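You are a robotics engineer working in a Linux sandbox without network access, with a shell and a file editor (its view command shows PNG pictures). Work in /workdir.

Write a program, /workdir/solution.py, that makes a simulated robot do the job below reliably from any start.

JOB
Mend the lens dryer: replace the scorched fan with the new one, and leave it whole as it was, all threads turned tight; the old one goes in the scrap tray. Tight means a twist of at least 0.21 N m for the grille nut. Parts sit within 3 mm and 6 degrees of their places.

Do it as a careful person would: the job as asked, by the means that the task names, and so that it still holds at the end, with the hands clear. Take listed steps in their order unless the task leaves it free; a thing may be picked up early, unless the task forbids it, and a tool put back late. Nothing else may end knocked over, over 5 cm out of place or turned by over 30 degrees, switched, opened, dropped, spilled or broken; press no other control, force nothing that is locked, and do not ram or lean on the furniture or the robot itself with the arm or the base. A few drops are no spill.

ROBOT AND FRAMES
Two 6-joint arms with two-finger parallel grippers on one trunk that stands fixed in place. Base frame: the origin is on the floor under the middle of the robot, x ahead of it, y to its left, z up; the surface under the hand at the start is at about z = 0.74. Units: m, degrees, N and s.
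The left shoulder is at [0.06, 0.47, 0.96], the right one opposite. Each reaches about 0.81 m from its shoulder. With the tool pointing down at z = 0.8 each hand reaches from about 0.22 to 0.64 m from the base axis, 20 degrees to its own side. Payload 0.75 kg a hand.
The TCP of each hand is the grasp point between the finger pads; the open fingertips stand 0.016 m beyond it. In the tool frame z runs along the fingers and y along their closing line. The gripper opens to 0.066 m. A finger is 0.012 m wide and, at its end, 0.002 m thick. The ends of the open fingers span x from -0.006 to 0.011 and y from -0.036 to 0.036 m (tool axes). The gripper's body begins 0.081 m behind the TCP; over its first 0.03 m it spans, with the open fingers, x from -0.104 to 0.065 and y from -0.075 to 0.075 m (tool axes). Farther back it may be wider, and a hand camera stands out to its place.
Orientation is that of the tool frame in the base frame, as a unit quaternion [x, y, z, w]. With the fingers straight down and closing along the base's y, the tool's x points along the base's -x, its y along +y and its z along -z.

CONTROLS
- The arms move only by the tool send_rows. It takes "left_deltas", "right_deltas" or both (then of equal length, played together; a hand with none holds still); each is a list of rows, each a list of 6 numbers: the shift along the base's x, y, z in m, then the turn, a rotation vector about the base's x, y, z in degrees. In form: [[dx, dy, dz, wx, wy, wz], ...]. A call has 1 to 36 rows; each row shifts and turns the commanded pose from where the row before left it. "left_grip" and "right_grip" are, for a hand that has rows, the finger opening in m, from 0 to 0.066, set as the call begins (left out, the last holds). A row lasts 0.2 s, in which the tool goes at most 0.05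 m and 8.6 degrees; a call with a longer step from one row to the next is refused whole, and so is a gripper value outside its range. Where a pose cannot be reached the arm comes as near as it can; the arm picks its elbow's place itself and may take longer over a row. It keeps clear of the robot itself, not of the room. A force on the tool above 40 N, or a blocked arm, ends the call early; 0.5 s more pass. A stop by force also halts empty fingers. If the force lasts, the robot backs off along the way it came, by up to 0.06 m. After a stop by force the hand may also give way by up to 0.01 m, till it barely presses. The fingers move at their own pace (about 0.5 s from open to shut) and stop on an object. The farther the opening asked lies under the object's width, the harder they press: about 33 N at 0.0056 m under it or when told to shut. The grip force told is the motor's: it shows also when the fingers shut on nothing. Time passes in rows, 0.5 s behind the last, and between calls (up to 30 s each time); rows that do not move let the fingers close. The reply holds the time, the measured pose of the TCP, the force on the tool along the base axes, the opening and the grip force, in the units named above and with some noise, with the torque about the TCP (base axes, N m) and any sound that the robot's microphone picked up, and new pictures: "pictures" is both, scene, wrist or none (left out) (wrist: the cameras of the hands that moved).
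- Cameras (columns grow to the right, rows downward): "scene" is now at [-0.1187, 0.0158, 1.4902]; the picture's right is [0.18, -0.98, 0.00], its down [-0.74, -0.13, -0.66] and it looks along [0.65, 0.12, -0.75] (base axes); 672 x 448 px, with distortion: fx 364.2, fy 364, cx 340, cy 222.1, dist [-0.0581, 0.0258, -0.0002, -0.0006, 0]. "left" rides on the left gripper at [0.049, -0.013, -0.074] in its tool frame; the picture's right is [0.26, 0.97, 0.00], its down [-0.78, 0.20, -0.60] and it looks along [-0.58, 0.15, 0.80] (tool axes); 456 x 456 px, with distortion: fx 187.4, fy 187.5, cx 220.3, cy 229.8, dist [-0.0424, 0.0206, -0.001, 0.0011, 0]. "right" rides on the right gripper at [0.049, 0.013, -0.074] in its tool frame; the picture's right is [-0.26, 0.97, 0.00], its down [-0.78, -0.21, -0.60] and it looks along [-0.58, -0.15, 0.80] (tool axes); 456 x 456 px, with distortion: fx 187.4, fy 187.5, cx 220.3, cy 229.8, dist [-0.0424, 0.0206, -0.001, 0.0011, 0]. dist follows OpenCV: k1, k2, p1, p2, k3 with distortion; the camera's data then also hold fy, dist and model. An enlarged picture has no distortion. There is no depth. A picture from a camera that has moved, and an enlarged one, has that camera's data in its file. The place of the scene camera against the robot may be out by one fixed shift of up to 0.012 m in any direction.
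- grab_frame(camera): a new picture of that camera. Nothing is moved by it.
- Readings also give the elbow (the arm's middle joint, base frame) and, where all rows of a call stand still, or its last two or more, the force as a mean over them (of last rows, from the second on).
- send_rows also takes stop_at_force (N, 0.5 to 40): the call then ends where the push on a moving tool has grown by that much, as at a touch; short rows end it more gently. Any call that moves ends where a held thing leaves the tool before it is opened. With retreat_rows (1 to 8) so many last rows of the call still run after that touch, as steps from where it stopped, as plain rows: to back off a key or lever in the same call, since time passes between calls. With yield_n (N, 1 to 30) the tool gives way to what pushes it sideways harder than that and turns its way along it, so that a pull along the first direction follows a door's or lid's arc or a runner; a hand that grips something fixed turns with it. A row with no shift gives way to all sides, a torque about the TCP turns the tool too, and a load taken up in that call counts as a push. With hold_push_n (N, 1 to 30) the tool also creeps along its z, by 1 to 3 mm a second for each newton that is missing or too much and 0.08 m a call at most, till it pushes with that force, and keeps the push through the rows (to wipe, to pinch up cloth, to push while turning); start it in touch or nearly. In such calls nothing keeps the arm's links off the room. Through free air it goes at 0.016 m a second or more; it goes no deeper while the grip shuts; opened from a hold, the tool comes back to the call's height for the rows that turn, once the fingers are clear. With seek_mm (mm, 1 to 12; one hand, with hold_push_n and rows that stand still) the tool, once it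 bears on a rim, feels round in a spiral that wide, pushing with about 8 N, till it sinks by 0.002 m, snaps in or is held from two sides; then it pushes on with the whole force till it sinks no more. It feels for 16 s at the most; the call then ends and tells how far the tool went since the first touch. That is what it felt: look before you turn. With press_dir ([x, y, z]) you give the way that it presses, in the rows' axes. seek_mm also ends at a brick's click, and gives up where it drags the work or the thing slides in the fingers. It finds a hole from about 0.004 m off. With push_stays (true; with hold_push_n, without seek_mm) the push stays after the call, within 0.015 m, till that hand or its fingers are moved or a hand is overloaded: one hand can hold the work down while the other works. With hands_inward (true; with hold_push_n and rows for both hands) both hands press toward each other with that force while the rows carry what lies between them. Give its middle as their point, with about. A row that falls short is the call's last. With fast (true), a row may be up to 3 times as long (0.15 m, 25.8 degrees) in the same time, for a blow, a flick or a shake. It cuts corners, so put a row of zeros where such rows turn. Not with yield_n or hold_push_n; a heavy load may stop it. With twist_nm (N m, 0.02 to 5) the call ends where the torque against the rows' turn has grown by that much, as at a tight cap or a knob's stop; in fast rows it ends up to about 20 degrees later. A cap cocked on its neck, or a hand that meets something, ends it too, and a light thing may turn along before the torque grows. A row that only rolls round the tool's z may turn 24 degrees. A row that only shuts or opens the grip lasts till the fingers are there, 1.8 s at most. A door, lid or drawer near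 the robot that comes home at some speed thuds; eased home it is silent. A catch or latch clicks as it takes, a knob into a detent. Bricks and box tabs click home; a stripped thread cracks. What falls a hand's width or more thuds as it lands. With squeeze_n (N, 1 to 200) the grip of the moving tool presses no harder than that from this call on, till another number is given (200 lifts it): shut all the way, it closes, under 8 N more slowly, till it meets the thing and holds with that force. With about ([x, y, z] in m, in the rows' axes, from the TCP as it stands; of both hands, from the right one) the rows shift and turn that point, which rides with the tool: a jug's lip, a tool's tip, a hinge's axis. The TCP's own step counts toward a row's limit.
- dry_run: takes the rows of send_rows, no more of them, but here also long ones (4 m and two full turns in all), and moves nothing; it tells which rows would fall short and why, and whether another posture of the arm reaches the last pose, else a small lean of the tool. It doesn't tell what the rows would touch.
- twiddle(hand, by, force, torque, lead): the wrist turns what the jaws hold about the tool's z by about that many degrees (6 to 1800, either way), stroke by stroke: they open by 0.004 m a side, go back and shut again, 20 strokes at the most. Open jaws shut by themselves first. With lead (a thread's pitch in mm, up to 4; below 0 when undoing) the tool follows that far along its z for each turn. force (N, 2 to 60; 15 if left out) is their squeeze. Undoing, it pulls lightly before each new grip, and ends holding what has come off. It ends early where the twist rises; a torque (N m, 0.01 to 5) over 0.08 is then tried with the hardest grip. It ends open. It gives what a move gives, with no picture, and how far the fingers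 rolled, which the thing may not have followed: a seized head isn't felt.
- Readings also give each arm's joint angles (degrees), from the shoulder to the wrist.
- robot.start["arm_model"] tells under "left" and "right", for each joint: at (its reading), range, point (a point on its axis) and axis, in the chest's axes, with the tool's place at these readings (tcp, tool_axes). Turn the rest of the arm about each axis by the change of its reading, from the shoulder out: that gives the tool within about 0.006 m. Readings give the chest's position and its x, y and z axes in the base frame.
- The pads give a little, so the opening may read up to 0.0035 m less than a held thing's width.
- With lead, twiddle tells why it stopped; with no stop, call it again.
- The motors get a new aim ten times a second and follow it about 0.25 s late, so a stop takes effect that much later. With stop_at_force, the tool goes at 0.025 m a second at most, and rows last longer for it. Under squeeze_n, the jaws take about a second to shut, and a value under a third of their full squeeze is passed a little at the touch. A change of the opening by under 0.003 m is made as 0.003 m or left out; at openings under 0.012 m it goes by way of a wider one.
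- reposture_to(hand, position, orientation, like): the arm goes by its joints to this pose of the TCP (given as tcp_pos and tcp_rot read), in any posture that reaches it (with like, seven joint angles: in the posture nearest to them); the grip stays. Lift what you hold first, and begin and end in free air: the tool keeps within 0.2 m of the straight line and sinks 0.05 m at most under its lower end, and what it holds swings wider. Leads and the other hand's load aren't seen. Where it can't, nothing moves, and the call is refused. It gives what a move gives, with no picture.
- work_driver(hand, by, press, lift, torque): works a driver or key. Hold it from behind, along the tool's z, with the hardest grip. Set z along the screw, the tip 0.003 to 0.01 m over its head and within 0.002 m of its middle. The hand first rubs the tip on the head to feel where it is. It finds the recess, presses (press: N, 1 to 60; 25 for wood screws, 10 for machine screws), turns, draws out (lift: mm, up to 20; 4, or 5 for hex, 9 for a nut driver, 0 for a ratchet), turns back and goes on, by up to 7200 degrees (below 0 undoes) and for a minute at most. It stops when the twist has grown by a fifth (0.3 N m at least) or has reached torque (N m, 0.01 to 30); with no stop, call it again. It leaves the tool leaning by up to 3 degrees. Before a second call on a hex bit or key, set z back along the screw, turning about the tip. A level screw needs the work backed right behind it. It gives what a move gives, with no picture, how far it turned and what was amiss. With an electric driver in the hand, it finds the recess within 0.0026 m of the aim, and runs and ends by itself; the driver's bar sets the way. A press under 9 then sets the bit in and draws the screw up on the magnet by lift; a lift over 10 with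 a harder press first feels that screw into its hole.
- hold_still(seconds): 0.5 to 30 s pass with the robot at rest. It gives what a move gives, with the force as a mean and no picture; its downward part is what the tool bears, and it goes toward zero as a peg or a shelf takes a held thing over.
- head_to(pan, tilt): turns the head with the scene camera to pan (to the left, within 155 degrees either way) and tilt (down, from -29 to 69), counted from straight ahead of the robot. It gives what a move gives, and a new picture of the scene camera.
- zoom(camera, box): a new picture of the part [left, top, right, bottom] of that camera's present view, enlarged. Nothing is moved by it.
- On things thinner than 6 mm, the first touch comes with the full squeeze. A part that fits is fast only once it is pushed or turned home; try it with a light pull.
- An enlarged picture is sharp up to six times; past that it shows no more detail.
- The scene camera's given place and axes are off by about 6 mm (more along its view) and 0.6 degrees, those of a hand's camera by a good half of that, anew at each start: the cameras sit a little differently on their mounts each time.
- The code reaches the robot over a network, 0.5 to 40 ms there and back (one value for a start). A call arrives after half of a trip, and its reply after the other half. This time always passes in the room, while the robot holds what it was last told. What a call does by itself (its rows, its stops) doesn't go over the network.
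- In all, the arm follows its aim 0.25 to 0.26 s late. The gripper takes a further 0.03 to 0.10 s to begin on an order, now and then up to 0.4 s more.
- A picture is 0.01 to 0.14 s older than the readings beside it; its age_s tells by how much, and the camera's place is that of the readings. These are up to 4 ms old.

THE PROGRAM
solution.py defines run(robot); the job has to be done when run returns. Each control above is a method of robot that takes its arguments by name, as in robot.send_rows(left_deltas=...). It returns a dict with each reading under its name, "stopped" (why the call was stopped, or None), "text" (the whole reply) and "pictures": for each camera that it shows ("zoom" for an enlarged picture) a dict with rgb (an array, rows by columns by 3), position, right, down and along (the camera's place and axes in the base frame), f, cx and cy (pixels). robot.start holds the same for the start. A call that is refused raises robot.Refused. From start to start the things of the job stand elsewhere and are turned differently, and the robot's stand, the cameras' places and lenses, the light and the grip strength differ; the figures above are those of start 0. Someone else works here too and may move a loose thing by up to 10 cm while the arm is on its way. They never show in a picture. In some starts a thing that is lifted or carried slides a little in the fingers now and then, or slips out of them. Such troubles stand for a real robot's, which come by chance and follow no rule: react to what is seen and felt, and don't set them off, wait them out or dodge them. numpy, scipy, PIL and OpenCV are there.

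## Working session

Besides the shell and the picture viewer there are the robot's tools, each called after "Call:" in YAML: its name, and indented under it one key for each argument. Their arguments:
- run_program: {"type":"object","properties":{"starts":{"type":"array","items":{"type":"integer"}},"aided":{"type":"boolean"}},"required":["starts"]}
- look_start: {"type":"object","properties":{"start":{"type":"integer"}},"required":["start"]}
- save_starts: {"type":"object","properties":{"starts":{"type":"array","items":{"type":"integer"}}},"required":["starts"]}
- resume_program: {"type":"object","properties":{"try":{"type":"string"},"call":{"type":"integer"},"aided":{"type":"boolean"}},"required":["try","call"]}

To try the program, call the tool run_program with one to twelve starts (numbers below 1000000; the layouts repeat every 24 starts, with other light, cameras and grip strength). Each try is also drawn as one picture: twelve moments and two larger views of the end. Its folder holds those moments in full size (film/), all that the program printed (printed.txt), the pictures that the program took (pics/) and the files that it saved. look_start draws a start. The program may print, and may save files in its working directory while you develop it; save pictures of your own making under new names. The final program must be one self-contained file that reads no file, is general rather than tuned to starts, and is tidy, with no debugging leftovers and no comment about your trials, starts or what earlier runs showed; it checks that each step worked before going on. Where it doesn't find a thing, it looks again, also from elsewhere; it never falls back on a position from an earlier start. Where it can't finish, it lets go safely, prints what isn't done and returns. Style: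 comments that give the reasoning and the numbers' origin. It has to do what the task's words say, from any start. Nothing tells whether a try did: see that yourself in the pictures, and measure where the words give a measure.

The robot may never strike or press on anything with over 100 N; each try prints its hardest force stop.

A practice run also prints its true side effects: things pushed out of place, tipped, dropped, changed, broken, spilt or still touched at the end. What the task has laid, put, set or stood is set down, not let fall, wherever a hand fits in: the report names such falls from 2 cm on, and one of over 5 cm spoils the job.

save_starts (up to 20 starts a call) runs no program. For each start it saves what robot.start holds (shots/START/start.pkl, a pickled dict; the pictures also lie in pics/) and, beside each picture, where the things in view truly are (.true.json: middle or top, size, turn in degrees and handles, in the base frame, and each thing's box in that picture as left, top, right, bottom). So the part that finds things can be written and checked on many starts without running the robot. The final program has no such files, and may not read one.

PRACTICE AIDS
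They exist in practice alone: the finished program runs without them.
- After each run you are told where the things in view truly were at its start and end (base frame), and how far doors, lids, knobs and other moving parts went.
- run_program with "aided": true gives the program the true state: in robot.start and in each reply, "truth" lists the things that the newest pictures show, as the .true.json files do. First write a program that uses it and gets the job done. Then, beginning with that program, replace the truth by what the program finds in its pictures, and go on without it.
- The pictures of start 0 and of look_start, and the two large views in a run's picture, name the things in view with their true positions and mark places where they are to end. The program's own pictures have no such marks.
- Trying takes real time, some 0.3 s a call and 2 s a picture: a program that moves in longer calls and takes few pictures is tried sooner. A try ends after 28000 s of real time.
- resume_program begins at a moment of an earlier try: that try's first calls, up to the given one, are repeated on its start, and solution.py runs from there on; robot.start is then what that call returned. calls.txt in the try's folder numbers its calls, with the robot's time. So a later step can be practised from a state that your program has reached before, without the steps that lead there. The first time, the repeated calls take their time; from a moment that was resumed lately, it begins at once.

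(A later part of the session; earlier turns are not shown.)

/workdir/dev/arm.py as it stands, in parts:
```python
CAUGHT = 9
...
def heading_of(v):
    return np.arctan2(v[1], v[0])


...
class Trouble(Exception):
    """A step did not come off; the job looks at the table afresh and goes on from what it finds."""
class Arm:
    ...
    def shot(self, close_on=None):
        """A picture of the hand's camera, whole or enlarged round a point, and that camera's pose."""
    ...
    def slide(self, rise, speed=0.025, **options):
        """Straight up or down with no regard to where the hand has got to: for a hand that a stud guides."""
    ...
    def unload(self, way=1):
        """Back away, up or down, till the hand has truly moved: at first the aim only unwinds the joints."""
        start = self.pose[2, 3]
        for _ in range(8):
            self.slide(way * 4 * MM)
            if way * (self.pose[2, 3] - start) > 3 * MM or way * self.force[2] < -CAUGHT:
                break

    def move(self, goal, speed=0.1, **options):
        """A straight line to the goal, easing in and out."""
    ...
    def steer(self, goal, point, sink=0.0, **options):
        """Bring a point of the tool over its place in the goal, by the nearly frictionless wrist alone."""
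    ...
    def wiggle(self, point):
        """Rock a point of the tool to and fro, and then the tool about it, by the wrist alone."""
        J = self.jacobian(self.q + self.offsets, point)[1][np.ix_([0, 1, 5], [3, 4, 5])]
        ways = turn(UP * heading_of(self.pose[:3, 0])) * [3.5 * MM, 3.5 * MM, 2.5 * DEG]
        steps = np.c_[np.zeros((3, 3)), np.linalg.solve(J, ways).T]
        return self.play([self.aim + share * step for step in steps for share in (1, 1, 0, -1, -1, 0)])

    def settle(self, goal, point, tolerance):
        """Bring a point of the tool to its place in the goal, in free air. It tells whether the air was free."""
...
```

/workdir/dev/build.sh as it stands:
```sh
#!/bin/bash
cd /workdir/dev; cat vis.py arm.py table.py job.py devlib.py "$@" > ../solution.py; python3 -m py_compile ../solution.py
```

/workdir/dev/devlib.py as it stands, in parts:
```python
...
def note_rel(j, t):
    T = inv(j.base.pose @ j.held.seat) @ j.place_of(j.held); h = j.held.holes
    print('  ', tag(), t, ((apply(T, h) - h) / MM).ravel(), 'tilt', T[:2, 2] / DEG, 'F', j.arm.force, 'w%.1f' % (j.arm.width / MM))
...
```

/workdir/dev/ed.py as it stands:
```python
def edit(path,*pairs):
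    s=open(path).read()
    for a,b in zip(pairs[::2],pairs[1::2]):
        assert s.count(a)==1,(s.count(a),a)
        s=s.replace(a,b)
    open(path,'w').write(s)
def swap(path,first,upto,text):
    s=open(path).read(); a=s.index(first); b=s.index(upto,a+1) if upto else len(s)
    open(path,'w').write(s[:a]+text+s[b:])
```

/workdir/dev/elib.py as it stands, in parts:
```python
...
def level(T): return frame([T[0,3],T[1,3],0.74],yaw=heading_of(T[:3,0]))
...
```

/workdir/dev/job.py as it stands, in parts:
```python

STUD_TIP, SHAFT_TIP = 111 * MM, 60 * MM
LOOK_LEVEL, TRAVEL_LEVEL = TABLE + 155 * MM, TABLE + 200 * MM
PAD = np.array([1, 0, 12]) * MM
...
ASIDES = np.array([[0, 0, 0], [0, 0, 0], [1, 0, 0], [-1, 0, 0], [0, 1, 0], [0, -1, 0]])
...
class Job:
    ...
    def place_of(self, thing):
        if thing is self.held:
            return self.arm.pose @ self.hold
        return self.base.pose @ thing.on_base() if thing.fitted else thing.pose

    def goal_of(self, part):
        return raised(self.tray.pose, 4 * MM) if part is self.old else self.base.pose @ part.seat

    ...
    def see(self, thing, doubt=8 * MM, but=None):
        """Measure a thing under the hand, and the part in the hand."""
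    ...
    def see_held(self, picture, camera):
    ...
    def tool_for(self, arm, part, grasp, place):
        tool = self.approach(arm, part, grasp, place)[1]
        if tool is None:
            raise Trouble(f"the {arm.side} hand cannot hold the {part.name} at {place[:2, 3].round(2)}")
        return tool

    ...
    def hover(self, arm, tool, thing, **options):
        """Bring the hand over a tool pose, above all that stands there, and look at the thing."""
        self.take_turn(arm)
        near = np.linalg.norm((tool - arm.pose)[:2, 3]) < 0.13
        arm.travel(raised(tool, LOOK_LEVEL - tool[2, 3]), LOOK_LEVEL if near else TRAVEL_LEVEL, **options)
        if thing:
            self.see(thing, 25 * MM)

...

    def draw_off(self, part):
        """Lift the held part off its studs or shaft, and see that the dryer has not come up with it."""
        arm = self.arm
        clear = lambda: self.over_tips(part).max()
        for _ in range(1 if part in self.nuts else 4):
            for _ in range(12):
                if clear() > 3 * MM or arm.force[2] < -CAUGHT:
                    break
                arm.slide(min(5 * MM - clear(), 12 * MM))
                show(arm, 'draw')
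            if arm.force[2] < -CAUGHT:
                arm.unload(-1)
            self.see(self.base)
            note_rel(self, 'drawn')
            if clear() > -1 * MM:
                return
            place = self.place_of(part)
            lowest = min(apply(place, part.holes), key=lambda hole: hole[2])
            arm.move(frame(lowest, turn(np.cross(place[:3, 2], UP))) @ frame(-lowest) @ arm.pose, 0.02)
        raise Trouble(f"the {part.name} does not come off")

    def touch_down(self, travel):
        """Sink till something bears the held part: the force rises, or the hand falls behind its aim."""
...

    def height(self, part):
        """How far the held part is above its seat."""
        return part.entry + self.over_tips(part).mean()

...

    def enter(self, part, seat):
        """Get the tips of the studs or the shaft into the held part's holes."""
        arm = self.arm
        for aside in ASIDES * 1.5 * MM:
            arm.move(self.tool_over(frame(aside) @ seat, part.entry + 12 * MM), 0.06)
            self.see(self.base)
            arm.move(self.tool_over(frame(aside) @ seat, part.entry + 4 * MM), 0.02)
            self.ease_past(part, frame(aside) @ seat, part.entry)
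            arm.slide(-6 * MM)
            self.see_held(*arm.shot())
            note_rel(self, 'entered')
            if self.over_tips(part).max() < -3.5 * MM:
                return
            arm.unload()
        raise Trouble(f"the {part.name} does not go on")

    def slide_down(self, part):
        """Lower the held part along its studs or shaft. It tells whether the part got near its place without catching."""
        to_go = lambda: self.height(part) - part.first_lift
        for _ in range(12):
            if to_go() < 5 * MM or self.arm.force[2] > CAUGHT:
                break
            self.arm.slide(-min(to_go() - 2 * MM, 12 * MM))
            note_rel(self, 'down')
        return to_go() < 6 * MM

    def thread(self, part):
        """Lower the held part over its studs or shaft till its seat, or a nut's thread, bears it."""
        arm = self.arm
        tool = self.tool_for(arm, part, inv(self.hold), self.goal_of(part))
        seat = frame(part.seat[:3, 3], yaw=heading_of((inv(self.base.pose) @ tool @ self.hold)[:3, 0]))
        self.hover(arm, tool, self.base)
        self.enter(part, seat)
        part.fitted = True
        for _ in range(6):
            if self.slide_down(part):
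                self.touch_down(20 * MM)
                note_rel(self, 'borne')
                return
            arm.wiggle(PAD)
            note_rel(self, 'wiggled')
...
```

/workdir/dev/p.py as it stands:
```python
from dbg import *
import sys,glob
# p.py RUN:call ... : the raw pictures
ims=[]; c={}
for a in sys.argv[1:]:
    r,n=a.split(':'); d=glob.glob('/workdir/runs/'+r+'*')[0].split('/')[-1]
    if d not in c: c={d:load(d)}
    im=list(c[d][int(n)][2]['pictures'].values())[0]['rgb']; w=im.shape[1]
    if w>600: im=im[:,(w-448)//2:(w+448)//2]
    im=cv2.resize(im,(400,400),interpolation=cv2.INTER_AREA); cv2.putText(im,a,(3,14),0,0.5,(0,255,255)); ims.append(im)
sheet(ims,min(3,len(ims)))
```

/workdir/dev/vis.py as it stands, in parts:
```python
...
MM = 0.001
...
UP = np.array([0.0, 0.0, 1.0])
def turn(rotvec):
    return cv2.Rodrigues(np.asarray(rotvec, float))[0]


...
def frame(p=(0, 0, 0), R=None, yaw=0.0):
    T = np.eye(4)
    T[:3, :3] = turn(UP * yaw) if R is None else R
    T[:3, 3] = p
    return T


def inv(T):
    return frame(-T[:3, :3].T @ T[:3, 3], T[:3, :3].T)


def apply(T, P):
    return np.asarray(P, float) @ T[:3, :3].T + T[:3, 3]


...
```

Call:
resume_program:
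  try: "039_start117"
  call: 344

```text
start 117: the program ran to its end; ended at 517 s after 10 calls; force stops 0; side effects: ld shroud is still touched; picture: runs/043_start117/film.png
truly, at the start (base frame, m): dryer base middle [0.38, -0.003, 0.795], turned -63.0 degrees; new fan middle [0.44, -0.214, 0.752], turned 66.0 degrees; fan shroud middle [0.379, -0.003, 0.794], turned -63.0 degrees; heater plate middle [0.379, -0.003, 0.815], turned -63.0 degrees; top grille middle [0.379, -0.003, 0.83], turned -63.0 degrees; grille nut middle [0.352, 0.051, 0.845], turned -63.0 degrees; grille nut middle [0.407, -0.056, 0.845], turned -63.0 degrees; scrap top [0.547, 0.34, 0.744], turned -90.0 degrees; leaflet middle [0.672, -0.077, 0.873], turned -103.0 degrees
truly, at the end (base frame, m): dryer base middle [0.378, 0.0, 0.795], turned -62.0 degrees; new fan middle [0.378, 0.0, 0.794], turned 102.0 degrees; fan shroud middle [0.378, -0.001, 0.794], turned -63.0 degrees; heater plate middle [0.539, 0.105, 0.747], turned -63.0 degrees; top grille middle [0.339, 0.205, 0.747], turned -62.0 degrees; grille nut middle [0.464, 0.13, 0.747], turned 169.0 degrees; grille nut middle [0.342, -0.159, 0.747], turned 145.0 degrees; scorched fan middle [0.546, 0.339, 0.756], turned -15.0 degrees; yellow show sunglasses left temple middle [0.42, -0.671, 0.767], turned to -0.0 degrees (shut 88.0, open 0.0); leaflet middle [0.672, -0.077, 0.873], turned -103.0 degrees; scrap tray middle [0.547, 0.34, 0.752], turned -90.0 degrees; show sunglasses middle [0.347, -0.74, 0.762], turned -90.0 degrees; yellow show sunglasses right temple middle [0.423, -0.809, 0.767], turned to 0.0 degrees (shut 88.0, open 0.0); teal show sunglasses left temple middle [0.37, -0.846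, 0.766], turned to -0.0 degrees (shut 88.0, open 0.0)
truly, parts that move: yellow show sunglasses left temple turns from 88 (shut) to 0 (open) degrees: -0 at the start, -0 to -0 on the way, -0 at the end; yellow show sunglasses right temple turns from 88 (shut) to 0 (open) degrees: 0 at the start, 0 to 0 on the way, 0 at the end; teal show sunglasses left temple turns from 88 (shut) to 0 (open) degrees: -0 at the start, -0 to -0 on the way, -0 at the end
```

Call:
resume_program:
  try: "039_start110"
  call: 423

```text
start 110: the program ran to its end; ended at 704 s after 6 calls; force stops 0; side effects: ld heater is still touched; picture: runs/044_start110/film.png
truly, at the start (base frame, m): dryer base middle [0.322, 0.099, 0.795], turned -96.0 degrees; new fan middle [0.33, -0.154, 0.752], turned 177.0 degrees; fan shroud middle [0.322, 0.099, 0.794], turned -96.0 degrees; heater plate middle [0.322, 0.099, 0.815], turned -96.0 degrees; top grille middle [0.322, 0.099, 0.83], turned -96.0 degrees; grille nut middle [0.328, 0.158, 0.845], turned -96.0 degrees; grille nut middle [0.315, 0.039, 0.845], turned -96.0 degrees; scrap top [0.447, 0.34, 0.744], turned -90.0 degrees; scrap tray middle [0.447, 0.34, 0.752], turned -90.0 degrees; leaflet middle [0.621, -0.153, 0.873], turned -81.0 degrees
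truly, at the end (base frame, m): dryer base middle [0.313, 0.114, 0.795], turned -96.0 degrees; fan shroud middle [0.313, 0.114, 0.794], turned -97.0 degrees; heater plate middle [0.313, 0.115, 0.827], turned -97.0 degrees; top grille middle [0.58, 0.208, 0.747], turned -98.0 degrees; grille nut middle [0.491, 0.148, 0.747], turned 165.0 degrees; grille nut middle [0.291, 0.261, 0.747], turned -180.0 degrees; scorched fan middle [0.446, 0.342, 0.756], turned -43.0 degrees; scrap top [0.447, 0.34, 0.744], turned -90.0 degrees; scrap tray middle [0.447, 0.34, 0.752], turned -90.0 degrees; yellow show sunglasses left temple middle [0.32, -0.671, 0.767], turned to -0.0 degrees (shut 88.0, open 0.0); show sunglasses middle [0.247, -0.74, 0.762], turned -90.0 degrees; season sign middle [0.442, -0.74, 0.767], turned -90.0 degrees; small mirror middle [0.492, -0.74, 0.784], turned -90.0 degrees; sign holder middle [0.467, -0.74, 0.749], turned -90.0 degrees; yellow show sunglasses right temple middle [0.323, -0.809, 0.767], turned to 0.0 degrees (shut 88.0, open 0.0); leaflet middle [0.621, -0.153, 0.873], turned -81.0 degrees
truly, parts that move: yellow show sunglasses left temple turns from 88 (shut) to 0 (open) degrees: -0 at the start, -0 to -0 on the way, -0 at the end; yellow show sunglasses right temple turns from 88 (shut) to 0 (open) degrees: 0 at the start, 0 to 0 on the way, 0 at the end; teal show sunglasses left temple turns from 88 (shut) to 0 (open) degrees: -0 at the start, -0 to -0 on the way, -0 at the end
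```

```bash
cd /workdir/dev; for d in ../runs/04[123]*; do echo $d; cat $d/out.txt | tr -s ' ' | cut -c1-120; done
```

```text
../runs/042_start125
 #406 at [ 0.4 0.5 50.6 0.4 0.4 50.1] tilt [ 0.2 -0.1] F [-3.0 5.5 14.3] w23.0
 #407 wiggled [-0.5 0.5 42.6 -0.5 -0.8 41.8] tilt [0.4 0.0] F [0.7 0.8 7.1] w23.0
 #408 down [-0.1 0.6 34.9 -0.1 -0.4 34.9] tilt [ 0.0 -0.1] F [-0.9 -0.7 13.4] w23.0
 #409 wiggled [-0.4 0.1 30.0 -0.4 -0.6 29.7] tilt [ 0.1 -0.0] F [-0.1 1.2 3.4] w23.0
 #410 down [-0.6 0.1 16.8 -0.6 -0.3 15.5] tilt [0.6 0.1] F [ 0.7 -0.6 2.3] w23.0
 #411 down [-0.5 0.2 6.0 -0.5 -0.2 4.9] tilt [ 0.5 -0.0] F [ 1.6 -1.6 2.6] w23.0
 #412 down [-0.6 0.1 1.5 -0.6 -0.3 0.2] tilt [0.6 0.0] F [ 0.7 -0.2 2.1] w23.0
 #413 sink l [315.5 68.3 808.2] tilt [0.5 0.7] az -77.9 F [ 1.5 -1.7 8.3] Tz -0.12 w 23.0
 #413 borne [-0.3 0.2 0.7 -0.3 -0.3 -0.5] tilt [ 0.5 -0.0] F [ 1.5 -1.7 8.3] w23.0
 #414 held fan shroud 0.72/136 pad at [ 0.8 0.3 -1.2] [-0.2 -2.8 0.2] org [-54.1 -0.3 23.8] ax [2.8 0.4]
 #414 see dryer 0.91/85 [326.0 14.1 0.2] y-79.5 tilt [-0.0 0.1] 
../runs/043_start117
 #344 at [ 0.2 0.8 55.3 0.2 -0.0 56.4] tilt [-0.5 0.7] F [ 2.1 -1.7 10.5] w23.0
 #345 wiggled [-0.3 0.6 48.5 -0.3 -0.1 49.5] tilt [-0.5 0.5] F [ 0.0 -2.8 0.8] w23.0
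 #346 down [-0.6 0.8 37.8 -0.6 0.4 38.7] tilt [-0.4 0.5] F [-0.2 -1.5 0.2] w23.0
 #347 down [-0.8 0.6 24.9 -0.8 0.2 25.7] tilt [-0.4 0.4] F [1.3 0.3 2.1] w23.0
 #348 down [-0.8 0.8 13.8 -0.8 0.5 14.8] tilt [-0.5 0.4] F [ 0.7 -0.6 1.7] w23.0
 #349 down [-0.6 0.7 1.0 -0.6 0.5 1.6] tilt [-0.3 0.4] F [ 1.0 -0.8 1.5] w23.0
 #350 sink l [350.4 42.8 805.6] tilt [-0.3 1.0] az -63.0 F [-2.7 1.2 4.6] Tz -0.03 w 23.0
 #351 sink l [350.3 42.8 804.6] tilt [-0.3 0.9] az -63.0 F [0.1 0.6 6.4] Tz -0.06 w 23.0
 #352 sink l [350.3 42.8 804.6] tilt [-0.3 0.9] az -63.0 F [-1.2 2.2 11.1] Tz -0.01 w 23.0
 #352 borne [ 0.2 0.7 -0.7 0.2 0.6 0.4] tilt [-0.5 0.4] F [-1.2 2.2 11.1] w23.0
 #353 held fan shroud 0.77/148 pad at [ 1.3 0.0 -1.9] [-0.2 0.7 0.2] org [-53.7 0.4 22.5] ax [0.8 0.3]
 #353 see dryer 0.84/86 [374.8 -5.8 0.3] y-63.2 tilt [-0.0 0.0] 
```

```bash
cd /workdir/dev; cat ../runs/044*/out.txt | tr -s ' ' | cut -c1-140; python3 p.py 039_start110:417 039_start110:421 039_start110:441;  python3 - <<'E'
from PIL import Image
import glob
f=sorted(glob.glob('/workdir/runs/044*/film/*')); print([x.split('/')[-1] for x in f], Image.open(f[-1]).size)
E
```

```text
 #423 at [-0.1 -0.9 17.3 -0.1 -0.0 16.8] tilt [ 0.2 -0.6] F [-1.2 1.2 11.3] w23.1
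 #424 wiggled [ 0.3 0.9 14.7 0.3 0.1 14.5] tilt [ 0.1 -0.5] F [-1.9 1.7 8.1] w23.1
 #425 down [ 0.2 0.4 13.7 0.2 -0.1 13.4] tilt [ 0.1 -0.4] F [-6.0 7.6 26.9] w23.1
 #426 wiggled [ 0.5 0.7 9.8 0.4 -0.0 8.8] tilt [ 0.5 -0.4] F [-6.5 6.8 19.0] w23.1
 #427 wiggled [ 0.8 0.9 4.5 0.8 -0.1 4.4] tilt [ 0.1 -0.3] F [ 0.2 1.4 11.1] w23.1
 #427 borne [ 0.8 0.9 4.5 0.8 -0.1 4.4] tilt [ 0.1 -0.3] F [ 0.2 1.4 11.1] w23.1
 #428 held heater plate 0.95/63 pad at [-0.5 -0.1 -1.9] [ 0.2 -5.4 -0.6] org [-56.9 1.7 13.3] ax [ 5.8 -0.4]
 #428 see dryer 0.80/138 [320.5 103.6 -0.1] y83.2 tilt [0.2 0.3] 
['00_0s.png', '01_34s.png', '02_61s.png', '03_99s.png', '04_126s.png', '05_159s.png', '06_203s.png', '07_253s.png', '08_317s.png', '09_494s.png', '10_621s.png', '11_704s.png'] (640, 400)
```

View /workdir/runs/044_start110/film.png

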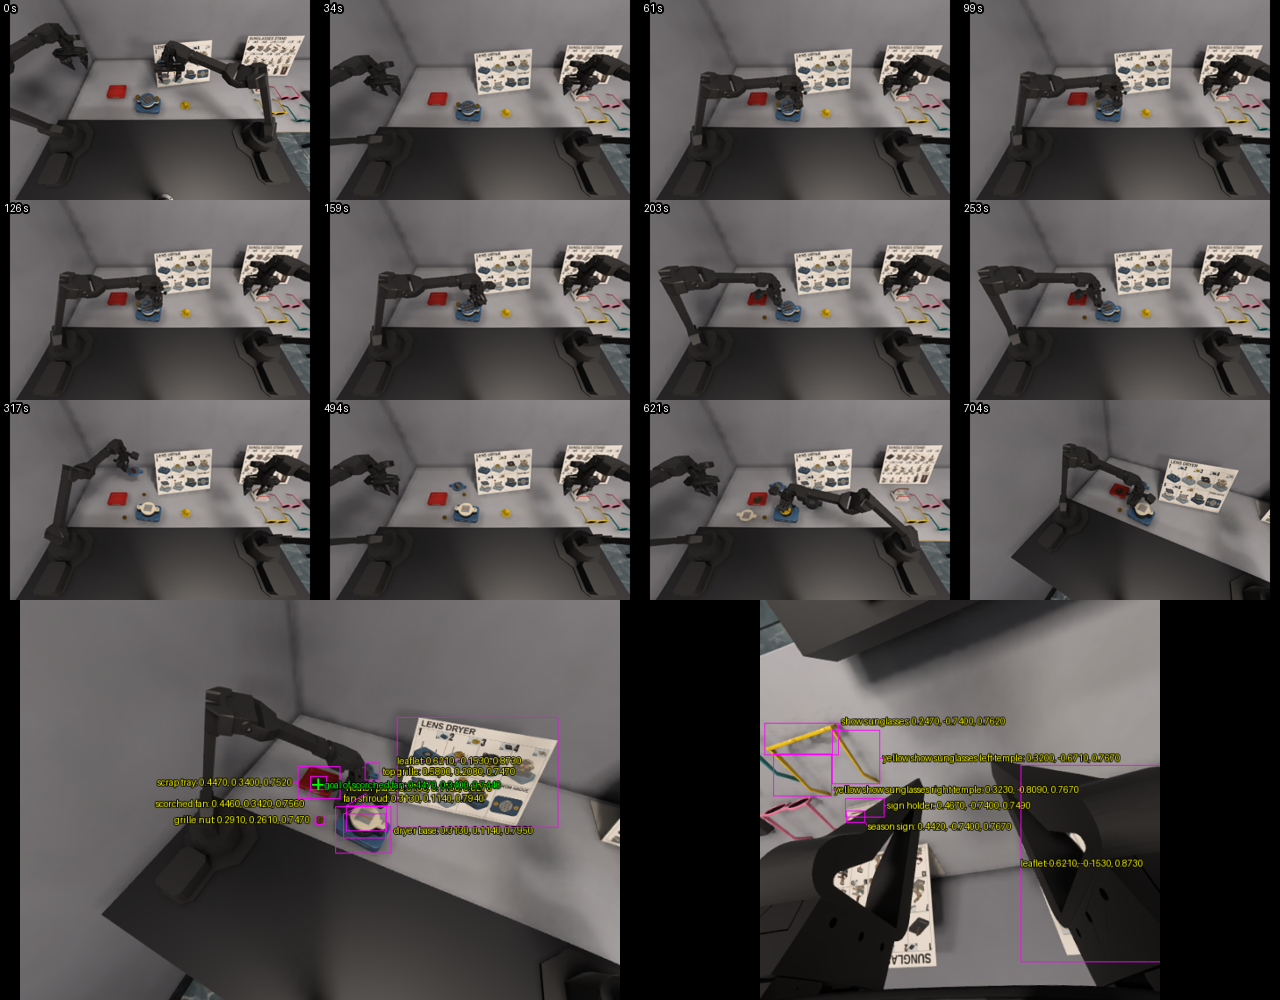

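```bash
cd /workdir/dev; cat > t.py <<'E'
from ed import *
edit('arm.py', "for share in (1, 1, 0, -1, -1, 0)])", "for share in (1, 1, -1, -1, 0.7, 0.7, -0.4, 0)])")
swap('job.py', '''            place = self.place_of(part)
            lowest =''', '''        raise Trouble(f"the {part.name} does not come off")''', '''            self.level(part)
''')
edit('job.py', '''    def draw_off(self, part):''', '''    def level(self, part):
        """A part that cants jams on its studs: swing it level about the hole that is farthest from the hand."""
        place, tool = self.place_of(part), self.arm.pose
        pivot = max(apply(place, part.holes), key=lambda hole: np.linalg.norm(hole - tool[:3, 3]))
        self.arm.move(frame(pivot, turn(np.cross(place[:3, 2], UP))) @ frame(-pivot) @ tool, 0.02)

    def draw_off(self, part):''',
"STUD_TIP, SHAFT_TIP = 111 * MM, 60 * MM", "STUD_TIP, STUD_SHOULDER, SHAFT_TIP = 111 * MM, 98 * MM, 60 * MM")
swap('job.py', '    def height(self, part):', '    # Nuts', '''    def enter(self, part, seat):
        """Get the tips of the studs or the shaft into the held part's holes."""
        arm = self.arm
        over_tips = lambda: self.over_tips(part).mean()
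        goal = lambda height: self.base.pose @ frame(aside + UP * (part.tip - seat[2, 3] + height)) @ seat @ inv(self.hold)
        for aside in ASIDES * 1.5 * MM:
            for height, speed in (12 * MM, 0.06), (4 * MM, 0.02):
                arm.move(goal(height), speed)
                self.see(self.base)
            point = apply(self.hold, part.holes.mean(0))
            arm.settle(goal(3 * MM), point, 0.9 * MM)
            note_rel(self, 'aligned')
            for _ in range(6):
                if over_tips() < -1 * MM:
                    break
                arm.steer(goal(over_tips()), point, 1.5 * MM)
                note_rel(self, 'sink')
            arm.slide(-6 * MM)
            self.see_held(*arm.shot())
            note_rel(self, 'entered')
            if self.over_tips(part).max() < -3.5 * MM:
                return
            arm.unload()
        raise Trouble(f"the {part.name} does not go on")

    def slide_down(self, part, level):
        """Lower the held part along its studs or shaft till its foot is at a level over the table, or it catches."""
        for _ in range(12):
            way = part.tip + self.over_tips(part).mean() - level
            if way < 2 * MM or self.arm.force[2] > CAUGHT:
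                break
            self.arm.slide(-min(way, 12 * MM))
            note_rel(self, 'down')

    def thread(self, part):
        """Lower the held part over its studs or shaft till its seat, or a nut's thread, bears it."""
        arm = self.arm
        tool = self.tool_for(arm, part, inv(self.hold), self.goal_of(part))
        seat = frame(part.seat[:3, 3], yaw=heading_of((inv(self.base.pose) @ tool @ self.hold)[:3, 0]))
        self.hover(arm, tool, self.base)
        self.enter(part, seat)
        part.fitted = True
        snag, rest = STUD_SHOULDER if part in self.plates else None, seat[2, 3] + part.first_lift
        for _ in range(5):
            if snag:
                self.slide_down(part, snag - 5 * MM)
                arm.wiggle(PAD)
                note_rel(self, 'wiggled')
            self.slide_down(part, rest + 2.5 * MM)
            self.see_held(*arm.shot())
            snag = part.tip + self.over_tips(part).max()
            if snag < rest + 8 * MM:
                return self.touch_down(20 * MM)
            note_rel(self, 'SNAG')
            arm.unload()
            self.level(part)
        self.draw_off(part)
        part.fitted = False
        raise Trouble(f"the {part.name} catches on its way down")

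''')
E
python3 t.py; ./build.sh
```

```text
(no output)
```

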